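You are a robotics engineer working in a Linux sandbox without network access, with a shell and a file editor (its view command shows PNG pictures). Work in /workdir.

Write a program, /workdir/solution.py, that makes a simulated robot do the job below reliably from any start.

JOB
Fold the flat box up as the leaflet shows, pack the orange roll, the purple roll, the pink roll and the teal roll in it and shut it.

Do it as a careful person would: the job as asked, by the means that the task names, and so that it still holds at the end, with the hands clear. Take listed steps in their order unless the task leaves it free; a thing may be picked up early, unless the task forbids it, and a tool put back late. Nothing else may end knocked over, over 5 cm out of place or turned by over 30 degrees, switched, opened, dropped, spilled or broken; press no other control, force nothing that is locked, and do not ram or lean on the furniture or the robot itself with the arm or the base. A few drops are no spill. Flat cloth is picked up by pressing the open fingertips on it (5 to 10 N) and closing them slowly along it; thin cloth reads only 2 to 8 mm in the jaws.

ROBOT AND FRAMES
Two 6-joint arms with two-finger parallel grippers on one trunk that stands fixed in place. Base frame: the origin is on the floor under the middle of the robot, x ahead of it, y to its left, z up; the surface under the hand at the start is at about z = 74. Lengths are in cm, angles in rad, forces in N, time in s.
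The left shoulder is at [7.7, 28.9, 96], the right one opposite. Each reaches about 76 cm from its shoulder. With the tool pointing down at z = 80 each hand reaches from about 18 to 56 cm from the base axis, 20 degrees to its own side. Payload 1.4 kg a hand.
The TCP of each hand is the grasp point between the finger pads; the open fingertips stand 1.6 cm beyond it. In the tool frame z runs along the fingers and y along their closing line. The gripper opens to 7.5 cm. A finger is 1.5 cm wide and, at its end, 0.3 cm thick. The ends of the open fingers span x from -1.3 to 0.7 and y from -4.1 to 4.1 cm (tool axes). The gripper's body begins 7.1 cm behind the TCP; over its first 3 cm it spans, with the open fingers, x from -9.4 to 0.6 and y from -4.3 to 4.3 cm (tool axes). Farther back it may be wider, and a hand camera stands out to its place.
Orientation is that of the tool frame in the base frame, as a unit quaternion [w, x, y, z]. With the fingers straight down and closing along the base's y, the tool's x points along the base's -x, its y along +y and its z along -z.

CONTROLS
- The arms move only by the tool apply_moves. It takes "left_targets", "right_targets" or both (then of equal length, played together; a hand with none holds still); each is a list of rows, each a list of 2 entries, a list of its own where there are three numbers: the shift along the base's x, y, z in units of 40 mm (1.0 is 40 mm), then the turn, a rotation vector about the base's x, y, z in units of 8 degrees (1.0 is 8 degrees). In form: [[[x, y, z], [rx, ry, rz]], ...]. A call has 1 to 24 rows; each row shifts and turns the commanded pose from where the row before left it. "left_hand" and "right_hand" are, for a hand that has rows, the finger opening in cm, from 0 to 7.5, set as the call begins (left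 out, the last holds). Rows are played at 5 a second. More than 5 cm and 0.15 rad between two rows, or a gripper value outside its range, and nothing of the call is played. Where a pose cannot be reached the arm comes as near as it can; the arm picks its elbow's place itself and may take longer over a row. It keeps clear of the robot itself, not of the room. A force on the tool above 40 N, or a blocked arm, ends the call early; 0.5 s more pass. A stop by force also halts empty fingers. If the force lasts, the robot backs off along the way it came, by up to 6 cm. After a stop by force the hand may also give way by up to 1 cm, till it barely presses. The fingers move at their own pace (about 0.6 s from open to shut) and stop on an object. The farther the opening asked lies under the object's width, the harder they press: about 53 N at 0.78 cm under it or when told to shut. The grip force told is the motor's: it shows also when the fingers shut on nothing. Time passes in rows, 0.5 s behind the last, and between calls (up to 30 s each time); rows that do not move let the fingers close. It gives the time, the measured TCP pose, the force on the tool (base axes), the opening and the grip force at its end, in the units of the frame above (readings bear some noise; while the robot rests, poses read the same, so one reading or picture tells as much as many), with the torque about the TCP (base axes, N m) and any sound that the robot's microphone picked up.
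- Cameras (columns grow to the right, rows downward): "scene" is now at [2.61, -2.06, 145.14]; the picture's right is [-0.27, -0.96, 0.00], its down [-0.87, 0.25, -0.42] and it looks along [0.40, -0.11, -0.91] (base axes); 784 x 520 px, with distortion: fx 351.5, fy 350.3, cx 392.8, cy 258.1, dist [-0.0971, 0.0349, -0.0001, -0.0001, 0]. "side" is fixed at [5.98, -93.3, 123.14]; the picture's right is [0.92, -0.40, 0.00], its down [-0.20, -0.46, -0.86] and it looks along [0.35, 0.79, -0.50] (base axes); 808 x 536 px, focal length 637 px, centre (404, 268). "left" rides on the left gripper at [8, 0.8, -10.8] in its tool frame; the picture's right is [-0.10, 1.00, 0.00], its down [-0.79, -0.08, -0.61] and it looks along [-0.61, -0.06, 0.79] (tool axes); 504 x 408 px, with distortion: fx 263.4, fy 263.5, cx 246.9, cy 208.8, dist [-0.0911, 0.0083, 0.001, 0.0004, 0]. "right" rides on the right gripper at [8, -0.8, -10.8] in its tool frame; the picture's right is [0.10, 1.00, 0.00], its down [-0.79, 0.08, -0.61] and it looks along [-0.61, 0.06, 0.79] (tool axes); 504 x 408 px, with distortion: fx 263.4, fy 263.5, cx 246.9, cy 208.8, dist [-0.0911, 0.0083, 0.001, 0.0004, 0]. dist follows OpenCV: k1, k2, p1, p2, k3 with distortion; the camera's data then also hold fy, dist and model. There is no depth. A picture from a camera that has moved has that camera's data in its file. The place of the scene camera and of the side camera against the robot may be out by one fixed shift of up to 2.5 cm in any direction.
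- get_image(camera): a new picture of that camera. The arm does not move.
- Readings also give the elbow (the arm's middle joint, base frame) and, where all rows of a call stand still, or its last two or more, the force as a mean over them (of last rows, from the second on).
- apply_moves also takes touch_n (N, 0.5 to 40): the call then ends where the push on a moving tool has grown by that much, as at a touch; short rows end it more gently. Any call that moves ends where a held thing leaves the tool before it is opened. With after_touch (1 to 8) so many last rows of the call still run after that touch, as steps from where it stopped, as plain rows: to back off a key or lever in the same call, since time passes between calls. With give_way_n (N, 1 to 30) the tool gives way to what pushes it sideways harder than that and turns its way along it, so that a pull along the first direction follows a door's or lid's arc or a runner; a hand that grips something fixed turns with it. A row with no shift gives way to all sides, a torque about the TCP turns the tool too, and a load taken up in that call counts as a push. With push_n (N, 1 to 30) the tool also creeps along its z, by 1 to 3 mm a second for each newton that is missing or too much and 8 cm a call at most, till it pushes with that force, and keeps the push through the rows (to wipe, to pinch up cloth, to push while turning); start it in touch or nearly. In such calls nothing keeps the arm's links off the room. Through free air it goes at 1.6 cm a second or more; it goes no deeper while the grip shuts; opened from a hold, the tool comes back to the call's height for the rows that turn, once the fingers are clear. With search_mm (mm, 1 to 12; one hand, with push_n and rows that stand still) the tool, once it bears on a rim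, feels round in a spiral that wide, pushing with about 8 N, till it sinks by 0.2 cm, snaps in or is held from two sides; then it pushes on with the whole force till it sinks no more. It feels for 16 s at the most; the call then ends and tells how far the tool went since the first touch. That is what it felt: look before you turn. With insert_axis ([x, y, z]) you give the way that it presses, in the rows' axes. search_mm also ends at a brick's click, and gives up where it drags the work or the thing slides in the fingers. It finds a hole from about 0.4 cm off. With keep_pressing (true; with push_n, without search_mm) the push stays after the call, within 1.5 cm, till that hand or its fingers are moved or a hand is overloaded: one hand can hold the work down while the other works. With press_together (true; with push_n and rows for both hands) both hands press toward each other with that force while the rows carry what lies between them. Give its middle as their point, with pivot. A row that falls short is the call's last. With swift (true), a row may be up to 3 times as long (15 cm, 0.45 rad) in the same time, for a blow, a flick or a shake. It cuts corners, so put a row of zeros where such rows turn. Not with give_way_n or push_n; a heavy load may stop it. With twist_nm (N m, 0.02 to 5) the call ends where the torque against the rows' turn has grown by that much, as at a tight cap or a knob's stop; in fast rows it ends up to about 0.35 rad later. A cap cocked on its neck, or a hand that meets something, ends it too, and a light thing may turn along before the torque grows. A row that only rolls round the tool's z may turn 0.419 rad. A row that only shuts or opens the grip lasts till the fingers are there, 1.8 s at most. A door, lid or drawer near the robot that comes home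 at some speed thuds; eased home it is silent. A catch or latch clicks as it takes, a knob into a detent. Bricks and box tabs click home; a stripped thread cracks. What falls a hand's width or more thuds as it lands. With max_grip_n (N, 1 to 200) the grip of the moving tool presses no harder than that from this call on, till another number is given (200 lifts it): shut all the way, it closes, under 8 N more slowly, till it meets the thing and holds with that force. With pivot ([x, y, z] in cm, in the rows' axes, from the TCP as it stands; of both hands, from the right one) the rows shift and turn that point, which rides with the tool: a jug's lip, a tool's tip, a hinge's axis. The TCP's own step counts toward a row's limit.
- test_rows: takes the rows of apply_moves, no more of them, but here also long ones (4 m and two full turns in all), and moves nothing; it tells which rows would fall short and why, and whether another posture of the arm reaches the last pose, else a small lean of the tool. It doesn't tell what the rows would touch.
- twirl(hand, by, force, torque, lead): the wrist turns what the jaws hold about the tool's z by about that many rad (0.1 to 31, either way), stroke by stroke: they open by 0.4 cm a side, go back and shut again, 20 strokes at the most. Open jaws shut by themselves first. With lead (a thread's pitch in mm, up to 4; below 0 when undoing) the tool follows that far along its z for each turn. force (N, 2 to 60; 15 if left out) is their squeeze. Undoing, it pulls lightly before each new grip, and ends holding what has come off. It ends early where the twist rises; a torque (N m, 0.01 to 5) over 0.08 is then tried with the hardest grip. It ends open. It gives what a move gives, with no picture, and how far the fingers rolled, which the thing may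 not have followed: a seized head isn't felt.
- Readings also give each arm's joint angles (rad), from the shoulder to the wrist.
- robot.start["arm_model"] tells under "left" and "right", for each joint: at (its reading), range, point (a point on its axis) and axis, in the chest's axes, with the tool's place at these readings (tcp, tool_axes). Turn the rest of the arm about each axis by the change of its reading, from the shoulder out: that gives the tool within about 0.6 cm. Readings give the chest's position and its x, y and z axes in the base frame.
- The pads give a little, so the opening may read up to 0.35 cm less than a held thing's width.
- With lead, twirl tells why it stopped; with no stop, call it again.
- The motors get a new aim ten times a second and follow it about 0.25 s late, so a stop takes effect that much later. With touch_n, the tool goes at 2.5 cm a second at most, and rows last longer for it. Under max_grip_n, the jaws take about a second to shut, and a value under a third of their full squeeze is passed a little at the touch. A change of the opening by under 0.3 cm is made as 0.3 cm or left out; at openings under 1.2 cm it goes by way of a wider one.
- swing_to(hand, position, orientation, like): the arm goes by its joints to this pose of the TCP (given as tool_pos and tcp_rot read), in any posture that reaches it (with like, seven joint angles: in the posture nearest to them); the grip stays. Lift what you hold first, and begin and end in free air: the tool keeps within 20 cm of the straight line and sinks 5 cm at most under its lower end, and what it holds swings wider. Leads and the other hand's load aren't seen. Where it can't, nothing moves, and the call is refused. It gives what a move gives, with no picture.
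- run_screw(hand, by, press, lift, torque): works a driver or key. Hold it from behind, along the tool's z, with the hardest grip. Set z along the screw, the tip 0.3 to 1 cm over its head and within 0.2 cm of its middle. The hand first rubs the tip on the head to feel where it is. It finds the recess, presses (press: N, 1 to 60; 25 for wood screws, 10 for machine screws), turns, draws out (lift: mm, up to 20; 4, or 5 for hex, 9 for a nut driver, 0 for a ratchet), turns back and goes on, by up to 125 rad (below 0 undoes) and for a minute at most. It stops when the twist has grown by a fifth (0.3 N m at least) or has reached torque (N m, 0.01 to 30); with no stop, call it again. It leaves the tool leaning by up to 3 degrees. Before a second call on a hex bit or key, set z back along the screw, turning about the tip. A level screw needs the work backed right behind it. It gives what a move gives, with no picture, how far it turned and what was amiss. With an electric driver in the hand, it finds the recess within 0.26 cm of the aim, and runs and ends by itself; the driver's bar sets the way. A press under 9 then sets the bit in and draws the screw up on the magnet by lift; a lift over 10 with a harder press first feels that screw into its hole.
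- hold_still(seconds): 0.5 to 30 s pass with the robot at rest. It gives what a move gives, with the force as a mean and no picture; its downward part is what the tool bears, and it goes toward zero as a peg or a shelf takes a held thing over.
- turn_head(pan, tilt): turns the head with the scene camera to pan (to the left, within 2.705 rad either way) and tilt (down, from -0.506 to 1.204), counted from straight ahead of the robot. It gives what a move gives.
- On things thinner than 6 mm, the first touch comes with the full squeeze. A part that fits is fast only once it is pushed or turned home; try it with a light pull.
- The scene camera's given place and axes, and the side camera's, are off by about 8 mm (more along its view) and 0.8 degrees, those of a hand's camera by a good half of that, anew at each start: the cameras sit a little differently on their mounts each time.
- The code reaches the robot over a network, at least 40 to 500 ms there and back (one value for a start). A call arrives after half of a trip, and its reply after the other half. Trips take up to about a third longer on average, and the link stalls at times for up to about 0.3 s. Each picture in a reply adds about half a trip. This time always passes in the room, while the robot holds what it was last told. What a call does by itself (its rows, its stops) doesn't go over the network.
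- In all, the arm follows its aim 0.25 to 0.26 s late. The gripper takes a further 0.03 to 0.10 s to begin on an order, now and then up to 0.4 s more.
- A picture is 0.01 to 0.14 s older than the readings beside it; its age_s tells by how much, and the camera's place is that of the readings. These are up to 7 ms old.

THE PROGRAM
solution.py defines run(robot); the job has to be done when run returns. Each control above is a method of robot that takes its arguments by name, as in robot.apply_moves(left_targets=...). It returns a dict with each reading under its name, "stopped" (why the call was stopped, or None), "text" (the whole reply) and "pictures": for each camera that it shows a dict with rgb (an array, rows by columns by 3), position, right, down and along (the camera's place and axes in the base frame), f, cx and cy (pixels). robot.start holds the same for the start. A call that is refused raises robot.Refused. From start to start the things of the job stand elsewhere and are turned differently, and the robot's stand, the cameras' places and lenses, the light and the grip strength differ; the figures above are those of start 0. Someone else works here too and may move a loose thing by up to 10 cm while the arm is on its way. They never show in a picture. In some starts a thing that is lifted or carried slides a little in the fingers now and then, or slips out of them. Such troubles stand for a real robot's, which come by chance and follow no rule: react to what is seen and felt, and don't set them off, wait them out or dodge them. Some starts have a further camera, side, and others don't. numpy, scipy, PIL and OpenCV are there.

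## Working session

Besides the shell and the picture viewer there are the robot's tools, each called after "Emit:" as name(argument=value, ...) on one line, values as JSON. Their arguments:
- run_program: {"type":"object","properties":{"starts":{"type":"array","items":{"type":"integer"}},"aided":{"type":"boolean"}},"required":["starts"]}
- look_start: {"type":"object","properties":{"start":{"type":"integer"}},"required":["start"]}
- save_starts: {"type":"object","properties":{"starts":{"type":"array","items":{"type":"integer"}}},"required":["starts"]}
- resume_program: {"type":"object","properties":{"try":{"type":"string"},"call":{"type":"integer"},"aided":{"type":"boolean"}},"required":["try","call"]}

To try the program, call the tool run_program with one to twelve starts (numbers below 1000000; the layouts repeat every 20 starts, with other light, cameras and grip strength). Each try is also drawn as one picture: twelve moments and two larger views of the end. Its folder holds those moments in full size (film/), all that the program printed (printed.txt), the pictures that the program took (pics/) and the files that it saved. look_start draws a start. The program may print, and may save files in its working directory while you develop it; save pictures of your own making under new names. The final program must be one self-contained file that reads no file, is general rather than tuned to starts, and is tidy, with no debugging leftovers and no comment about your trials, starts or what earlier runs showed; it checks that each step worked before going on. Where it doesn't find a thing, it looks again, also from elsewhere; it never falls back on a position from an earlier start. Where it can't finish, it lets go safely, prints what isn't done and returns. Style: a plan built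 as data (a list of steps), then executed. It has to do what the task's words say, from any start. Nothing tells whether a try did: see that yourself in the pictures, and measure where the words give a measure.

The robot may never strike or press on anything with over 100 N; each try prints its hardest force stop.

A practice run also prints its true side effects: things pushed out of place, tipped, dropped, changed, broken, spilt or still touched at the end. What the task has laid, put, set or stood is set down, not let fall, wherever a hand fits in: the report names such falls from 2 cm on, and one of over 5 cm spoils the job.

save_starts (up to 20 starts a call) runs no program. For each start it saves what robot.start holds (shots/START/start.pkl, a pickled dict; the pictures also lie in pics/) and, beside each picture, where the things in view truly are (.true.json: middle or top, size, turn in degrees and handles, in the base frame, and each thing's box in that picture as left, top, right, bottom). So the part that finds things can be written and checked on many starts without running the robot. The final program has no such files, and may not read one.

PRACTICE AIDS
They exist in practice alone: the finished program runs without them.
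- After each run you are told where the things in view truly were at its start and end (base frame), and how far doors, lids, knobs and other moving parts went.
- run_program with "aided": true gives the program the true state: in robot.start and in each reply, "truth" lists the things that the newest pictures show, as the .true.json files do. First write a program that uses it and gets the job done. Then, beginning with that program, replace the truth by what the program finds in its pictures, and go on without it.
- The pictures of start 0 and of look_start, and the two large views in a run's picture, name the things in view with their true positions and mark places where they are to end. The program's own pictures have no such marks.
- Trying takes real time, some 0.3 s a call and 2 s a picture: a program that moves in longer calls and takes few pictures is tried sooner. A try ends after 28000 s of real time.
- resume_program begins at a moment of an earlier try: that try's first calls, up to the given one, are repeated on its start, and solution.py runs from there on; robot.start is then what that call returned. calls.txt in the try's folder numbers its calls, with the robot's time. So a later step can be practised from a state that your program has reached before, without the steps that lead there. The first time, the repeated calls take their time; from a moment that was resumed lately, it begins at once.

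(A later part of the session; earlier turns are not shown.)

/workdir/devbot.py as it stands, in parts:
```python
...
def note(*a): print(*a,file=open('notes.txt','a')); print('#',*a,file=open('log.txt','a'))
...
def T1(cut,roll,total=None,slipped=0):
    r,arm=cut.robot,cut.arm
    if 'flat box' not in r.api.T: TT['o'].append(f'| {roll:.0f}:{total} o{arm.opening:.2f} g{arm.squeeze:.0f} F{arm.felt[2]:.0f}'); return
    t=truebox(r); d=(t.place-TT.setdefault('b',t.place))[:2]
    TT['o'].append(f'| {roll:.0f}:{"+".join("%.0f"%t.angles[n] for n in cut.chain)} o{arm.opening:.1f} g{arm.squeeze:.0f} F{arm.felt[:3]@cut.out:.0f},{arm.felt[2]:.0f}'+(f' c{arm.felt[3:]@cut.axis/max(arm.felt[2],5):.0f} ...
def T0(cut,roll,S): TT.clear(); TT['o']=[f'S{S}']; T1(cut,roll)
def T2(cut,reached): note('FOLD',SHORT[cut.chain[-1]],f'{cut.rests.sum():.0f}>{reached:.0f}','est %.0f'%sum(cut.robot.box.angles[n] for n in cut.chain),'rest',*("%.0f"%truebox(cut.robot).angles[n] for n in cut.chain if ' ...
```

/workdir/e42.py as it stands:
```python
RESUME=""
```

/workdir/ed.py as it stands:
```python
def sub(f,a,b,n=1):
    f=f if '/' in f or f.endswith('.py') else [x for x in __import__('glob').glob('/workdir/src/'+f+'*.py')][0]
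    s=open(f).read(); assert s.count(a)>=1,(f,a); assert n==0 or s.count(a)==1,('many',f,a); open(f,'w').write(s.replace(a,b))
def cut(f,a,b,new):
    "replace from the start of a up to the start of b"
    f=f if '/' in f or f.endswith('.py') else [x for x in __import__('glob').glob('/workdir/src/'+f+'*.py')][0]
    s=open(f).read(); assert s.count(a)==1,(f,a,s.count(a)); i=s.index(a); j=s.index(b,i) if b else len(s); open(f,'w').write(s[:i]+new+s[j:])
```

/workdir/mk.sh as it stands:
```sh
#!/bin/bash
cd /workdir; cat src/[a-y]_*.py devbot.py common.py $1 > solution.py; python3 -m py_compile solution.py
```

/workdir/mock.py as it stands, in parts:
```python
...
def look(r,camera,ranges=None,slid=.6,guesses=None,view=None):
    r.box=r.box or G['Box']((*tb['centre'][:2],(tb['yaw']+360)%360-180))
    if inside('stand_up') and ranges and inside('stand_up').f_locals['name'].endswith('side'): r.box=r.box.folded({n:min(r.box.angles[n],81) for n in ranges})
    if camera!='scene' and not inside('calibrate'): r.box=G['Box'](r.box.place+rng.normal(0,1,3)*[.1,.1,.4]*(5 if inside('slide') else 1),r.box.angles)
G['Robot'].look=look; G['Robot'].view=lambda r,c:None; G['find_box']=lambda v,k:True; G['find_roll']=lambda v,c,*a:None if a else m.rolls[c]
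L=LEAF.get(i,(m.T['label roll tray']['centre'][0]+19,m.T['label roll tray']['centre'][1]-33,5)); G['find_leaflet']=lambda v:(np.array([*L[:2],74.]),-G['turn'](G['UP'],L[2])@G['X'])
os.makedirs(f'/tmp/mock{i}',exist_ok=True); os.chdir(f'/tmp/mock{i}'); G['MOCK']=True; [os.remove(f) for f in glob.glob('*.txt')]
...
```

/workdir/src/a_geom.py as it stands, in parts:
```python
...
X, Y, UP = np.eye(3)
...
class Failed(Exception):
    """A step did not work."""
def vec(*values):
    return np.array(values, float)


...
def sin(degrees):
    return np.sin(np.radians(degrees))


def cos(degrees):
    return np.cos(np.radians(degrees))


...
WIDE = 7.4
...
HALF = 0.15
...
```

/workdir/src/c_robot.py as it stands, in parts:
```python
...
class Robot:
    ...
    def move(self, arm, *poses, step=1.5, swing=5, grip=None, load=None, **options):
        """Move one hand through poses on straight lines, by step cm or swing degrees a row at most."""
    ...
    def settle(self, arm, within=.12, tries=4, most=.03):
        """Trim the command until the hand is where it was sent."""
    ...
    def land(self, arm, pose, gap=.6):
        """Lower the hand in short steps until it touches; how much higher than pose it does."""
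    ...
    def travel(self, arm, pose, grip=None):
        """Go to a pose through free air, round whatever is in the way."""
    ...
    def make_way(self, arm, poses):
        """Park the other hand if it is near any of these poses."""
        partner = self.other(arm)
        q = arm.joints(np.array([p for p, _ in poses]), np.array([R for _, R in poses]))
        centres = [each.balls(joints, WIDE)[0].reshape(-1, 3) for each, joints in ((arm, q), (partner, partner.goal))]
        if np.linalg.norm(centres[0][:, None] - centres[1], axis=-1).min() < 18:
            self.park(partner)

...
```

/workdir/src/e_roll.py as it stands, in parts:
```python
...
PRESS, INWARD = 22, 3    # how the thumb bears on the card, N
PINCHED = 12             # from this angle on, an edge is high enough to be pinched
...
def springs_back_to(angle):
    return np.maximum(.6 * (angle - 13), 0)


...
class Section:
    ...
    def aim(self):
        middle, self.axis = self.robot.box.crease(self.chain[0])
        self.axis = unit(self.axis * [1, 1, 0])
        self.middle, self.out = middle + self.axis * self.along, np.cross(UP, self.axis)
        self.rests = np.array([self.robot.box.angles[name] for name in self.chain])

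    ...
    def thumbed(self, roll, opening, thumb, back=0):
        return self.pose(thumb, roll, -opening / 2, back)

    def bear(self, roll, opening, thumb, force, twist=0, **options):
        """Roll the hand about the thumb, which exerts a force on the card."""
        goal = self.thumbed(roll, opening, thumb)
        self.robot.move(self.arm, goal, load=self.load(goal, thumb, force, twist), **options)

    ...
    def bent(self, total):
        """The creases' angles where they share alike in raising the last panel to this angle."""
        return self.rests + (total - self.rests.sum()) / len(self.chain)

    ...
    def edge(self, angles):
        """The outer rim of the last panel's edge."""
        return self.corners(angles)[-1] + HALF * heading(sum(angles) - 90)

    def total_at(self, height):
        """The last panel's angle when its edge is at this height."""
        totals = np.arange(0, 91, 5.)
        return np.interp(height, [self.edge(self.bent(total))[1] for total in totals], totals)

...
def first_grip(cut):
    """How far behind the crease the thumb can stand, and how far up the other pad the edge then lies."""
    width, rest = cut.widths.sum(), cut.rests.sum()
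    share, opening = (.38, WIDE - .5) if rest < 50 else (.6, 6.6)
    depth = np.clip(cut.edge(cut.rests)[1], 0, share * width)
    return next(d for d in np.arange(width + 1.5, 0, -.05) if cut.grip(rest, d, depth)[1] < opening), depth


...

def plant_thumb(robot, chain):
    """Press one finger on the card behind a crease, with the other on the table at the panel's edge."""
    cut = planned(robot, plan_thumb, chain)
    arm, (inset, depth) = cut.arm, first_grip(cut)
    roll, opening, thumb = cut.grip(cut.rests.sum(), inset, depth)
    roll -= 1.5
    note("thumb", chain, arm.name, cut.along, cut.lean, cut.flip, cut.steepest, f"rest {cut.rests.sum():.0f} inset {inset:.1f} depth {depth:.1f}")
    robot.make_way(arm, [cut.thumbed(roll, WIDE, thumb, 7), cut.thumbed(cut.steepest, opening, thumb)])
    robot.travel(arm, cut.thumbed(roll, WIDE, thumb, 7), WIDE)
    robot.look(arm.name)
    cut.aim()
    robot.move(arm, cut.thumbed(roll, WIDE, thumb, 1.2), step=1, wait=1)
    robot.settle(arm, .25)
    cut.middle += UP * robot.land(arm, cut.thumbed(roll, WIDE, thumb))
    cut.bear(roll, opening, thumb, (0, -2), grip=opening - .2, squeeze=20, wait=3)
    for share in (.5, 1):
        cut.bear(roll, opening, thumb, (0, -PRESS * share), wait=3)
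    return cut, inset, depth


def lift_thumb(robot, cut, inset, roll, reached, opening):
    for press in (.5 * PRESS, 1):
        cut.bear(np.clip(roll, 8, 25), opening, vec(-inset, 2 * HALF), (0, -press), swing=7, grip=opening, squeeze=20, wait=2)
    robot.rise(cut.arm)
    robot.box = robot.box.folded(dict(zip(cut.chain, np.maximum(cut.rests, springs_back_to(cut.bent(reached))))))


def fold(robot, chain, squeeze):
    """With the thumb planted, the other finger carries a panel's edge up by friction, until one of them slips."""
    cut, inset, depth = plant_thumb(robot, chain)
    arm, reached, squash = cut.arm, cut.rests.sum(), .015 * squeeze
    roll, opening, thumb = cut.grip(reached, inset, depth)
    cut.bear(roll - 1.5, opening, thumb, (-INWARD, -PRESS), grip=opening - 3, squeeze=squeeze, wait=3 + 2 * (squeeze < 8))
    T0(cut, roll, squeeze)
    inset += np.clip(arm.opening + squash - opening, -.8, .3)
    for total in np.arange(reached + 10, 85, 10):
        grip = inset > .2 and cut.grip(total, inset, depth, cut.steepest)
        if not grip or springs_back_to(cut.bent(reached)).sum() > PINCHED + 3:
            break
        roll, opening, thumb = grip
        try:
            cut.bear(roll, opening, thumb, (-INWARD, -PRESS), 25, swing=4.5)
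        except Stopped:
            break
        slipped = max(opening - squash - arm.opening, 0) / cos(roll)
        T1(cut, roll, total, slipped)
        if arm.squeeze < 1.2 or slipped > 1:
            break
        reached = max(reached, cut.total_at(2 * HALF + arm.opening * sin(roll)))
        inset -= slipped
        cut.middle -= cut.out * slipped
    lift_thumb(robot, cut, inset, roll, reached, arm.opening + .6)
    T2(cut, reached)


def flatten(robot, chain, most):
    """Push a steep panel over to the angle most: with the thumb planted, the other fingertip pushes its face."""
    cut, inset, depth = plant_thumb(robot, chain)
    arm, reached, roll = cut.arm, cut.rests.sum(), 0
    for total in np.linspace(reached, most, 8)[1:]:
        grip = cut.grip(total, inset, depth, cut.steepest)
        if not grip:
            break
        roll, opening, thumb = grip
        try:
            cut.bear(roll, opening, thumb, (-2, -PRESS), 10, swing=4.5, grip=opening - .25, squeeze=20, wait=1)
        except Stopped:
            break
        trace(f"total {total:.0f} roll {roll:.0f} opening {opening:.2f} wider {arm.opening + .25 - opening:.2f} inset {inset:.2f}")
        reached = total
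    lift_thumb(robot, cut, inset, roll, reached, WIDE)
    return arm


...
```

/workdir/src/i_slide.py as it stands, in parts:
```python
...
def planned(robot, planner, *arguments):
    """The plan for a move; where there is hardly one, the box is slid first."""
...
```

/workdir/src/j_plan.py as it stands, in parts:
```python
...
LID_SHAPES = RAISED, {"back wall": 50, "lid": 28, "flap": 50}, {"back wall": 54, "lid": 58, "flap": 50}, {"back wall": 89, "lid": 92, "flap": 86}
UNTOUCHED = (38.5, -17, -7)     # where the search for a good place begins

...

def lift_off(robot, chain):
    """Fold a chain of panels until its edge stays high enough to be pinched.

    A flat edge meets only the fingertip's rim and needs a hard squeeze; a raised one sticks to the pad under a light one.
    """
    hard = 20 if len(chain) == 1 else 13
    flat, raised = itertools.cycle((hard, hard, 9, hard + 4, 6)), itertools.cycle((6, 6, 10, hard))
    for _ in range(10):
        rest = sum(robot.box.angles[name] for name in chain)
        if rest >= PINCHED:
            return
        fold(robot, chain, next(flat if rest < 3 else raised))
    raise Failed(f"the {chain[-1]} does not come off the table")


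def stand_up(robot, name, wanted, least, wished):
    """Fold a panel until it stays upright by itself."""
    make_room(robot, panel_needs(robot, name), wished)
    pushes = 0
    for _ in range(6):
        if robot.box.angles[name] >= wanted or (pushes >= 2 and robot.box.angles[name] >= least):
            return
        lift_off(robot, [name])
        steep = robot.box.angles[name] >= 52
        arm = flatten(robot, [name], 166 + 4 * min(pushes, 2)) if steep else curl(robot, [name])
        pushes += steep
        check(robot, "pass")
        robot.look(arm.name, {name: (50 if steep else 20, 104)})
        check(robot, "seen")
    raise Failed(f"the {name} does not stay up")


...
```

```bash
cd /workdir && export OMP_NUM_THREADS=1 OPENBLAS_NUM_THREADS=1 && cat > p1.py <<'EOF'
from ed import *
cut('e_roll','def plant_thumb','def lift_thumb','''def plant_thumb(robot, chain, press=PRESS, inset=np.inf):
    """Press one finger on the card, at most inset behind a crease, with the other on the table at the panel's edge."""
    cut = planned(robot, plan_thumb, chain)
    arm, (farthest, depth) = cut.arm, first_grip(cut)
    inset = min(inset, farthest)
    roll, opening, thumb = cut.grip(cut.rests.sum(), inset, depth)
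    roll, wide = roll - 1, min(opening + .6, WIDE)
    note("thumb", chain, arm.name, cut.along, cut.lean, cut.flip, cut.steepest, f"rest {cut.rests.sum():.0f} inset {inset:.1f} depth {depth:.1f}")
    robot.make_way(arm, [cut.thumbed(roll, wide, thumb, 7), cut.thumbed(cut.steepest, opening, thumb)])
    robot.travel(arm, cut.thumbed(roll, wide, thumb, 7), WIDE)
    robot.look(arm.name)
    cut.aim()
    robot.move(arm, cut.thumbed(roll, wide, thumb, 1.2), step=1, grip=wide, wait=1)
    robot.settle(arm, .25)
    cut.middle += UP * robot.land(arm, cut.thumbed(roll, wide, thumb))
    cut.bear(roll, opening, thumb, (0, -2), grip=opening - .2, squeeze=20, wait=3)
    for share in (.5, 1):
        cut.bear(roll, opening, thumb, share * vec(-INWARD, -press), wait=3)
    return cut, inset, depth


''')
cut('e_roll','def fold(robot','def flatten','''def fold(robot, chain, squeeze, inset):
    """With the thumb planted, the other finger carries a panel's edge up by friction, until one of them slips."""
    press, squash = max(PRESS, squeeze + 3), .012 * squeeze
    cut, inset, depth = plant_thumb(robot, chain, press, inset)
    arm, reached = cut.arm, cut.rests.sum()
    roll, opening, thumb = cut.grip(reached, inset, depth)
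    robot.move(arm, load=arm.load, grip=opening - 2.5, squeeze=squeeze, wait=4)
    T0(cut, roll, squeeze)
    inset += np.clip(arm.opening + squash - opening, -.8, .3)
    for total in np.arange(reached + 7, 85, 7):
        grip = cut.grip(total, max(inset, .1), depth, cut.steepest)
        if not grip or springs_back_to(cut.bent(reached)).sum() > PINCHED + 3:
            break
        roll, opening, thumb = grip
        try:
            cut.bear(roll, opening, thumb, (-INWARD, -press if roll < 10 else -PRESS), 25, swing=4.5)
        except Stopped:
            break
        slipped = max(opening - squash - arm.opening, 0) / cos(roll)
        T1(cut, roll, total, slipped)
        if arm.squeeze < 1.2 or slipped > 1:
            break
        reached = max(reached, min(total, cut.total_at(2 * HALF + arm.opening * sin(roll))))
        inset -= slipped
        cut.middle -= cut.out * slipped
    lift_thumb(robot, cut, inset, roll, reached, arm.opening + .6)
    T2(cut, reached)


''')
cut('j_plan','def lift_off','def stand_up','''def lift_off(robot, chain):
    """Fold a chain of panels until its edge stays high enough to be pinched; where one grip slips, the next is tried."""
    flat, raised = itertools.cycle(FLAT_GRIPS[::-1] if len(chain) > 1 else FLAT_GRIPS), itertools.cycle(RAISED_GRIPS)
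    for _ in range(10):
        rest = sum(robot.box.angles[name] for name in chain)
        if rest >= PINCHED:
            return
        fold(robot, chain, *next(flat if rest < 2 else raised))
    raise Failed(f"the {chain[-1]} does not come off the table")


''')
sub('j_plan','''UNTOUCHED = ''','''# Grips that lift an edge: the squeeze, and how far behind the crease the thumb stands at most. A flat edge meets only
# the fingertip's rim and needs a hard squeeze, under which the thumb soon slips; a raised one sticks to the pad.
FLAT_GRIPS = (25, 4), (20, .9), (20, 4), (25, .9), (13, 4)
RAISED_GRIPS = (8, 4), (10, 4), (6, 4), (18, 4)
UNTOUCHED = ''')
EOF
python3 p1.py && ./mk.sh e42.py
sed -i "s/^L=LEAF.get(i,(m.T\['label roll tray'\]\['centre'\]\[0\]+19,m.T\['label roll tray'\]\['centre'\]\[1\]-33,5));/TR=np.mean(list(m.rolls.values()),0); L=LEAF.get(i,(TR[0]+20,TR[1]-33,5));/" mock.py; (time python3 mock.py 14) 2>&1 | tail -5; grep -v -E "^(thumb|brace|FOLD|[0-9]+ (fold|pass|seen))" /tmp/mock14/notes.txt | cut -c1-150 | head -70
```

```text
all done

real	1m18.993s
user	1m17.702s
sys	0m0.235s
== 0 find the blank, the rolls and the leaflet call 0
4 done 0s 35,-19,-33
== 1 measure the right arm call 4
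cal right [0. 0. 0. 0. 0. 0.]
12 done 1s 35,-19,-33
== 2 measure the left arm call 12
cal left [0. 0. 0. 0. 0. 0.]
17 done 1s 35,-19,-33
== 3 measure again where the things are call 17
21 done 0s 35,-19,-33
== 4 fold the far side up call 21
curl ['far side'] right 0 0 -1 -20.0 65.0 1.2
100 done 4s 35,-19,-34
== 5 fold the near side up call 100
curl ['near side'] right 3 -20 1 0.0 60.0 1.0
174 done 4s 35,-20,-33
== 6 fold the far back ear in call 174
ear far back ear right [ 10.32 -11.95   0.  ] [-0.98  0.21  0.  ] 1 [  1.38 155.38]
199 done 4s 35,-19,-33
== 7 fold the far front ear in call 199
ear far front ear right [10.32 12.35  0.  ] [-1.  0.  0.] -1 [ 26.78 152.78]
223 done 5s 35,-19,-32
== 8 fold the near front ear in call 223
ear near front ear left [-10.32  12.35   0.  ] [0.98 0.21 0.  ] -1 [  2.95 163.95]
249 done 2s 35,-19,-32
== 9 fold the near back ear in call 249
ear near back ear right [-10.32 -11.95   0.  ] [ 1. -0.  0.] 1 [ 23.81 163.81]
274 done 1s 35,-19,-31
== 10 fold the front wall up call 274
room ['plan_raise', 'plan_roll'] 0.0 0.96 [ 36. -20. -20.]
slide [ 35.2 -19.2 -31.1] [ 36. -20. -20.] {'right': array([  4., -26.,   0.]), 'left': array([-0., 11.,  0.])}
raise left 1.5 -30 1 25 1.3
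354 done 24s 36,-21,-17
== 11 roll the inner wall in and lock its tabs call 354
roll left -1.5 -20 1
382 rolled 36,-20,-16
HEARD 383 click, click
HEARD 384 click, click
HEARD 385 click, click
HEARD 386 click, click
HEARD 387 click, click
HEARD 388 click, click
HEARD 389 click, click
HEARD 390 click, click
HEARD 391 click, click
HEARD 392 click, click
HEARD 393 click, click
HEARD 394 click, click
HEARD 395 click, click
HEARD 396 click, click
HEARD 397 click, click
HEARD 398 click, click
HEARD 399 click, click
399 pressed 36,-21,-15
399 done 4s 36,-21,-15
== 12 fold the far wing in call 399
curl ['far wing'] right 1.5 10 1 -20.0 50.0 1.0
458 done 3s 36,-20,-15
== 13 fold the near wing in call 458
room ['plan_thumb', 'plan_curl', 'plan_thumb'] 0 1 [ 39. -12.   0.]
slide [ 35.6 -20.2 -14.6] [ 39. -12.   0.] {'right': array([  0., -30.,   0.]), 'left': array([-0.,  4.,  0.])}
curl ['near wing'] right -1.5 10 1 -15.0 50.0 1.0
537 done 4s 39,-12,-2
== 14 fold the flap in and the back wall up call 537
back right 0 20 -1 63 1.0
587 back 39,-12,-1
587 done 8s 39,-12,-1
== 15 pack the orange roll call 587
pack orange right 0 45 75
601 done 1s 39,-12,-1
```

```bash
cd /workdir && ls && wc -l src/*.py && cat mk.sh && cat e42.py && cat common.py | head -80
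```

```text
__pycache__
c.sh
cam.py
cc.sh
common.py
devbot.py
dv.py
dw.py
e17.py
e18.py
e19.py
e20.py
e21.py
e22.py
e23.py
e24.py
e25.py
e26.py
e27.py
e28.py
e29.py
e30.py
e31.py
e32.py
e33.py
e33t.py
e34.py
e35.py
e36.py
e37.py
e38.py
e39.py
e40.py
e41.py
e42.py
e43.py
e44.py
e45.py
e46.py
e47.py
ed.py
f.sh
flatfit.py
l.sh
lk.py
mk.sh
mock.py
mont.py
old
p.sh
p1.py
pics
runs
shots
solution.py
src
start0
t11.py
t12.py
t13.py
t14.py
t15.py
t16.py
t17.py
t18.py
t19.py
t20.py
t21.py
t22.py
t23.py
t24.py
t25.py
t26.py
t27.py
t28.py
t29.py
t30.py
t31.py
v
   280 src/a_geom.py
   196 src/b_vision.py
    93 src/b_where.py
   378 src/c_robot.py
    43 src/d_fold.py
   302 src/e_roll.py
   129 src/f_twist.py
   189 src/g_front.py
   104 src/g_pack.py
   221 src/h_lid.py
   136 src/i_slide.py
   242 src/j_plan.py
  2313 total
#!/bin/bash
cd /workdir; cat src/[a-y]_*.py devbot.py common.py $1 > solution.py; python3 -m py_compile solution.py
RESUME=""
def run(robot):
    import time
    r=boot(robot)
    for k in range(getattr(r,'step',0),len(PLAN)):
        r.step=k; save(r); t=time.time()
        note('==',k,PLAN[k][0],'call',r.api.n)
        if k==globals().get('UNTIL'): return
        try: ok=attempt(r,*PLAN[k])
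        except Exception: note(traceback.format_exc()); print(traceback.format_exc()[-600:]); return
        check(r,f'done {time.time()-t:.0f}s')
        if not ok: print('Not done from step',k,PLAN[k][0]); break
    else: print('all done')
    try: clear_hands(r)
    except Failed as e: print(e)
```

```bash
cd /workdir && cat src/j_plan.py && cat src/i_slide.py
```

```text
# ---------------------------------------------------------------- the steps

HEAD_POSES = (-.15, 1.08), (-.45, 1.0), (.15, 1.0), (-.15, .85)
# Views of the blank for each hand: a place in box axes, and the hand's heading, roll and lean.
VIEWS = {"right": (((2, 0, 16), 0, 0, 0), ((0, -4, 8), 90, 15, 0), ((-2, -8, 8), -60, -20, 0), ((0, -18, 9), 0, 15, -20)),
         "left": (((0, 6, 14), -50, 0, -15), ((0, 8, 9), 0, -20, 0), ((0, 8, 9), -110, 15, -20))}
EARS = "far front ear", "near front ear", "far back ear", "near back ear"
SPRUNG = {"front wall": 52, "wall top": 54, "inner wall": 63, "far side": 85, "near side": 85}
RAISED = {"back wall": 22, "lid": 1, "flap": 50}
LID_SHAPES = RAISED, {"back wall": 50, "lid": 28, "flap": 50}, {"back wall": 54, "lid": 58, "flap": 50}, {"back wall": 89, "lid": 92, "flap": 86}
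# Grips that lift an edge: the squeeze, and how far behind the crease the thumb stands at most. A flat edge meets only
# the fingertip's rim and needs a hard squeeze, under which the thumb soon slips; a raised one sticks to the pad.
FLAT_GRIPS = (25, 4), (20, .9), (20, 4), (25, .9), (13, 4)
RAISED_GRIPS = (8, 4), (10, 4), (6, 4), (18, 4)
UNTOUCHED = (38.5, -17, -7)     # where the search for a good place begins


def clear_hands(robot):
    """Put back a roll that is held, let go of the box and park both hands."""
    arm, grasp = robot.carrying or (None, None)
    if arm and holds_roll(arm):
        robot.travel(arm, lifted(grasp, OVER_WALLS))
        set_down(robot, arm, grasp)
    robot.carrying = None
    for arm in sorted(robot.arms.values(), key=lambda arm: arm is robot.bracing):
        if arm is robot.bracing:
            let_go(robot)
        elif robot.box and robot.clearance(arm, arm.goal, arm.opening, other=False) < 1.5:
            robot.move(arm, grip=WIDE if arm.opening > 4 else 3.5, squeeze=200, wait=4)
            p, R = arm.pose(arm.goal)
            if arm.margin(arm.joints(p - 4 * R[:, 2], R), 0) > 0:
                robot.move(arm, (p - 4 * R[:, 2], R), step=1)
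            robot.rise(arm)
    for name in ("right", "left"):
        robot.park(robot.arms[name])


def see_box(robot, view):
    """Find the box in a scene picture, wherever it has got to; the view, placed against it."""
    known = robot.box
    shapes = [known.folded(shape) for shape in LID_SHAPES] if known and known.angles["back wall"] > 10 else [known]
    guesses = [box for box in [find_box(view, shape) for shape in shapes] + shapes if box]
    if not guesses:
        raise Failed("the box cannot be seen")
    return robot.look("scene", slid=1.5, guesses=guesses, view=view)


def find_things(robot):
    """With the hands clear, find the box, the leaflet and the rolls; the head turns further if one is not seen."""
    clear_hands(robot)
    robot.rolls = {colour: place for colour, place in robot.rolls.items() if colour in robot.packed}
    for pan, tilt in HEAD_POSES:
        robot.take(robot.api.turn_head(pan=pan, tilt=tilt))
        try:
            view = see_box(robot, robot.view("scene"))
        except Failed as trouble:
            missing = str(trouble)
            continue
        see_packed(robot, view)
        robot.leaflet = robot.leaflet or find_leaflet(view)
        missing = [f"the {colour} roll" for colour in SPOTS if colour not in robot.rolls] + ["the leaflet"] * (not robot.leaflet)
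        if not missing:
            return
        missing = " and ".join(missing) + " cannot be seen"
    raise Failed(missing)


def survey(robot):
    robot.leaflet = None
    find_things(robot)
    robot.tray, robot.found_at = list(robot.rolls.values()), robot.box.place[0]


def calibrate(robot, name):
    """Look at the blank in several postures, which tells how far the arm's readings are off."""
    arm, lens = robot.arms[name], copy.copy(robot.arms[name].first_view)

    def serves(pose):
        lens.eye, lens.R = pose[0] + pose[1] @ arm.camera[0], pose[1] @ arm.camera[1]
        return merit(robot, arm, [pose]) > 1 and len(card_edges(lens, robot.box)[0]) > 120

    robot.park(robot.other(arm))
    for spot, angle, roll, lean in VIEWS[name]:
        poses = (placed(robot.box.at(spot + vec(x, y, 0)), tool(turn(UP, angle + swung) @ Y, roll, lean + more))
                 for x in (0, -4, 4) for y in (0, 5, 10) for swung in (0, -25, 25) for more in (0, -15, -30, -45, 15))
        for pose in itertools.islice(filter(serves, poses), 1):
            robot.travel(arm, pose, WIDE)
            robot.look(name, slid=0)
    note("cal", name, np.degrees(arm.offset).round(1))


def panel_needs(robot, name):
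    stages = (0, plan_thumb), (18, plan_curl), (75, plan_thumb)
    return [({name: angle}, planner, [name]) for angle, planner in stages if angle > robot.box.angles[name] - 30]


def lift_off(robot, chain):
    """Fold a chain of panels until its edge stays high enough to be pinched; where one grip slips, the next is tried."""
    flat, raised = itertools.cycle(FLAT_GRIPS[::-1] if len(chain) > 1 else FLAT_GRIPS), itertools.cycle(RAISED_GRIPS)
    for _ in range(10):
        rest = sum(robot.box.angles[name] for name in chain)
        if rest >= PINCHED:
            return
        fold(robot, chain, *next(flat if rest < 2 else raised))
    raise Failed(f"the {chain[-1]} does not come off the table")


def stand_up(robot, name, wanted, least, wished):
    """Fold a panel until it stays upright by itself."""
    make_room(robot, panel_needs(robot, name), wished)
    pushes = 0
    for _ in range(6):
        if robot.box.angles[name] >= wanted or (pushes >= 2 and robot.box.angles[name] >= least):
            return
        lift_off(robot, [name])
        steep = robot.box.angles[name] >= 52
        arm = flatten(robot, [name], 166 + 4 * min(pushes, 2)) if steep else curl(robot, [name])
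        pushes += steep
        check(robot, "pass")
        robot.look(arm.name, {name: (50 if steep else 20, 104)})
        check(robot, "seen")
    raise Failed(f"the {name} does not stay up")


def turn_ear(robot, name, least):
    make_room(robot, [({}, plan_ear, ear) for ear in EARS if robot.box.angles[ear] < 40], UNTOUCHED, .7)
    for _ in range(2):
        fold_ear(robot, name)
        if robot.box.angles[name] >= least:
            return
    raise Failed(f"the {name} does not stay in")


def front_needs(robot):
    return [({"wall top": 9, "inner wall": 8}, plan_raise)] * (robot.box.angles["front wall"] < 15) + [({"front wall": 25, "wall top": 45}, plan_roll)]


def lift_front(robot):
    let_go(robot)
    if robot.box.angles["front wall"] < 15:
        if robot.box.angles["wall top"] + robot.box.angles["inner wall"] < 14:
            make_room(robot, [({}, plan_thumb, FRONT[1:])], (38.5, -15, -10))
        lift_off(robot, FRONT[1:])
        make_room(robot, front_needs(robot), (37, -14, -15), .7)
        raise_front(robot)


def lock_front(robot):
    """Roll the inner wall in and press it home; a click tells that the tabs are in."""
    for _ in range(4):
        if robot.box.angles["front wall"] < 80:
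            make_room(robot, [({}, plan_roll)], (37, -14, -15), .5)
            arm = roll_front(robot)
            robot.look(arm.name, slid=1, guesses=[robot.box, robot.box.folded(SPRUNG)])
            check(robot, "rolled")
        if robot.box.angles["front wall"] > 80:
            arm = press_home(robot)
            robot.look(arm.name, guesses=[robot.box, robot.box.folded(SPRUNG)])
            check(robot, "pressed")
            if robot.clicks >= 2 and robot.box.angles["front wall"] > 80:
                return
    if robot.box.angles["front wall"] < 80:
        raise Failed("the tabs do not go into their slots")


def last_needs(robot, angles):
    return [(angles, plan_lid)] + [(angles, plan_carry, colour) for colour in SPOTS if colour not in robot.packed]


def lift_back(robot):
    if robot.box.angles["back wall"] < 10:
        flap = [({}, plan_thumb, ["flap"])] * (robot.box.angles["flap"] < 14)
        make_room(robot, flap + [({"flap": max(17, robot.box.angles["flap"])}, plan_back)] + last_needs(robot, RAISED), (37, -12, 0))
        lift_off(robot, ["flap"])
        arm = raise_back(robot)
        check(robot, "back")
        robot.look(arm.name, {"back wall": (0, 45), "flap": (20, 80)})
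    if robot.box.angles["back wall"] < 10:
        raise Failed("the back wall does not stay up")


def pack(robot, *colours):
    for colour in colours:
        for _ in range(3):
            if colour not in robot.packed and colour in robot.rolls:
                carry(robot, colour)
        if np.abs(robot.box.local(robot.rolls.get(colour, (0, 99)))).max() > 5.6:
            raise Failed(f"the {colour} roll is not seen in the box")
        robot.packed.add(colour)


def is_shut(box):
    return box.angles["back wall"] + box.angles["lid"] > 165


def close(robot):
    """Shut the lid, and see with the hands clear that it stays shut."""
    if not is_shut(robot.box):
        make_room(robot, [({}, plan_lid)], (35, -12, 0), .6)
        shut_lid(robot)
        find_things(robot)
    if not is_shut(robot.box):
        raise Failed("the lid springs open")


PLAN = [
    ("find the blank, the rolls and the leaflet", survey),
    ("measure the right arm", calibrate, "right"),
    ("measure the left arm", calibrate, "left"),
    ("measure again where the things are", survey),
    ("fold the far side up", stand_up, "far side", 83, 74, UNTOUCHED),
    ("fold the near side up", stand_up, "near side", 83, 74, UNTOUCHED),
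    ("fold the far back ear in", turn_ear, "far back ear", 78),
    ("fold the far front ear in", turn_ear, "far front ear", 62),
    ("fold the near front ear in", turn_ear, "near front ear", 62),
    ("fold the near back ear in", turn_ear, "near back ear", 78),
    ("fold the front wall up", lift_front),
    ("roll the inner wall in and lock its tabs", lock_front),
    ("fold the far wing in", stand_up, "far wing", 87, 80, (39, -12, 0)),
    ("fold the near wing in", stand_up, "near wing", 87, 80, (39, -12, 0)),
    ("fold the flap in and the back wall up", lift_back),
    *((f"pack the {colour} roll", pack, colour) for colour in ("orange", "purple", "pink", "teal")),
    ("see that all rolls lie at their places", pack, *SPOTS),
    ("shut the lid", close),
]


def attempt(robot, text, action, *arguments):
    """Do a step; after a mishap, clear the hands, look round and try again. Tells whether it worked."""
    for again in range(5):
        try:
            if again and action is not survey:
                find_things(robot)
            action(robot, *arguments)
            return True
        except (Failed, robot.api.Refused) as trouble:
            print(f"Trying to {text}: {trouble}")
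            note("FAILED", trouble)
            check(robot, "failed")
    return False


# ---------------------------------------------------------------- sliding the box to where the arms can work on it

PLACES = np.array([(x, y, angle) for x in np.arange(30, 44, 1.5) for y in range(-32, -5, 2) for angle in range(-45, 21, 5)])
PRESSED = {"left": (("inner wall", 15), ("front wall", 10.6), ("base", 4), ("base", 0)),
           "right": (("flap", -30.3), ("lid", -26), ("lid", -19))}


def table_room(robot, box):
    """How far the card stays from the tray and the leaflet."""
    owners = EDGE_OWNERS[::6]
    points = np.einsum("nij,nj->ni", box.turns[owners], EDGE_POINTS[::6]) + box.shifts[owners]
    low = points[points[:, 2] < TRAY_TOP + 2]
    rolls = [place for place in robot.rolls.values() if np.abs(robot.box.local(place)).max() > 8]
    gaps = [np.linalg.norm(low[:, :2] - place, axis=1).min() - TRAY_REACH for place in robot.tray + rolls]
    return min(gaps + [leaflet_distance(points, *robot.leaflet).min() - 2])


def stages_to(box, place, count):
    return [Box(box.place + (place - box.place) * share, box.angles) for share in np.linspace(0, 1, count + 1)]


def apart(a, b):
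    """How far apart two places are, with 3 degrees for a cm."""
    return np.linalg.norm((np.asarray(a) - b) * [1, 1, 1 / 3], axis=-1)


def lies_flat(box, name, y):
    return box.on(name, (0, y, 0))[2] < TABLE + HALF + .2


def sliding_holds(robot, place, both):
    """Where the hands press the card to slide it; None if they cannot."""
    box, later, holds, partner = robot.box, stages_to(robot.box, place, 2)[1:], {}, False
    alone = [[(x, 8.3, WALL_TOP) if robot.packed else (x, y) for x in (0, -3, 3)] for y in (0, -4)]
    for name in ("right", "left"):
        arm = robot.arms[name]
        rows = [[(x, y) for x in (0, -4, 4)] for panel, y in PRESSED[name] if lies_flat(box, panel, y)] if both else alone
        poses = (brace_pose(robot, arm, row, partner, 6, later) for row in rows)
        pose = next((pose for pose in poses if pose is not None), None)
        if pose is not None:
            holds[name] = pose
            partner = joints_of(arm, [carried(pose, box, each, "base") for each in later[:1]])
        if len(holds) == 1 + both:
            return holds
    return None


def slide(robot, place):
    """Press the card with the fingertips and slide it: with both hands where it has to turn."""
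    let_go(robot)
    holds = abs(place[2] - robot.box.place[2]) > 4 and sliding_holds(robot, place, True)
    if not holds:
        place = vec(*place[:2], robot.box.place[2])
        holds = sliding_holds(robot, place, False)
    if not holds:
        raise Failed("no way to slide the box")
    note("slide", robot.box.place.round(1), place, {n: ((p + TIP * R[:, 2] - robot.box.origin) @ robot.box.R).round(0) for n, (p, R) in holds.items()})
    arms, before = [robot.arms[name] for name in holds], robot.box
    robot.make_way(arms[0], [lifted(carried(holds[arms[0].name], before, box, "base"), 3) for box in stages_to(before, place, 2)])
    for arm in arms:
        robot.travel(arm, lifted(holds[arm.name], 5), 0)
    robot.look(arms[0].name)
    boxes = stages_to(robot.box, place, 1 + int(apart(place, before.place) / .45))
    paths, loads = {}, {}
    for arm in arms:
        pose = carried(holds[arm.name], before, robot.box, "base")
        pose = lifted(pose, robot.land(arm, pose, 1))
        poses = [carried(pose, robot.box, box, "base") for box in boxes]
        paths[arm.name] = joints_of(arm, poses)
        loads[arm.name] = wrench(2 * unit(poses[-1][0] - pose[0]) - 6 * UP, TIP * pose[1][:, 2])
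        robot.move(arm, pose, load=wrench(-6 * UP, TIP * pose[1][:, 2]), wait=2)
    robot.play(paths, loads=loads, wait=3)
    robot.box = boxes[-1]
    robot.play({arm.name: [arm.goal] for arm in arms}, wait=3)
    for arm in arms:
        robot.rise(arm, 8)
    robot.look(arms[0].name, slid=2)


def suitability(robot, place, needs, floor=0):
    """The lowest rating among plans with the box at a place. Each need gives the creases' angles, a planner and its arguments."""
    trial, lowest = copy.copy(robot), 1
    if place[0] < min(robot.found_at - 3, 29):      # too near the table's edge
        return 0
    trial.bracing = None
    for angles, planner, *arguments in needs:
        trial.box = Box(place, {**robot.box.angles, **angles})
        lowest = min(lowest, planner(trial, *arguments)[0])
        if lowest <= floor:
            break
    return lowest


def best_place(robot, needs, wished, floor):
    """The free place that suits these needs best, if one is better than floor. The search spreads from a wished place."""
    box, places = robot.box, PLACES.copy()
    if not lies_flat(box, "lid", -26):
        places[:, 2] = box.place[2]
    tried, best, cramped = np.array([box.place]), (floor, None), min(table_room(robot, box), 0) - .3
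    for place in places[np.argsort(apart(places, wished) + .3 * apart(places, box.place))]:
        spacing = 1.4 + len(tried) / 25
        if apart(tried, place).min() < spacing or table_room(robot, Box(place, box.angles)) < 0:
            continue
        if min(table_room(robot, each) for each in stages_to(box, place, 5)[1:-1]) < cramped:
            continue
        tried = np.vstack([tried, place])
        best = max(best, (suitability(robot, place, needs, best[0]), place), key=lambda pair: pair[0])
        if best[0] >= 1.1 - len(tried) / 100 - .1 or len(tried) > 70:
            break
    return best


def make_room(robot, needs, wished=None, enough=.85):
    """Slide the box to where the coming moves go well, unless they do where it is."""
    rating = suitability(robot, robot.box.place, needs)
    if rating >= enough:
        return
    best, place = best_place(robot, needs, robot.box.place if wished is None else wished, max(rating, 0) * 1.2)
    note("room", [need[1].__name__ for need in needs], round(rating, 2), round(best, 2), place)
    for _ in range(3 if place is not None else 0):
        slide(robot, place)
        if apart(robot.box.place, place) < 1.2 or suitability(robot, robot.box.place, needs) >= .8 * best:
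            break


def planned(robot, planner, *arguments):
    """The plan for a move; where there is hardly one, the box is slid first."""
    rating, plan = planner(robot, *arguments)
    if rating < .15:
        make_room(robot, [({}, planner, *arguments)])
        rating, plan = planner(robot, *arguments)
    if rating <= 0:
        raise Failed("the arms cannot reach the box as they need to")
    return plan
```

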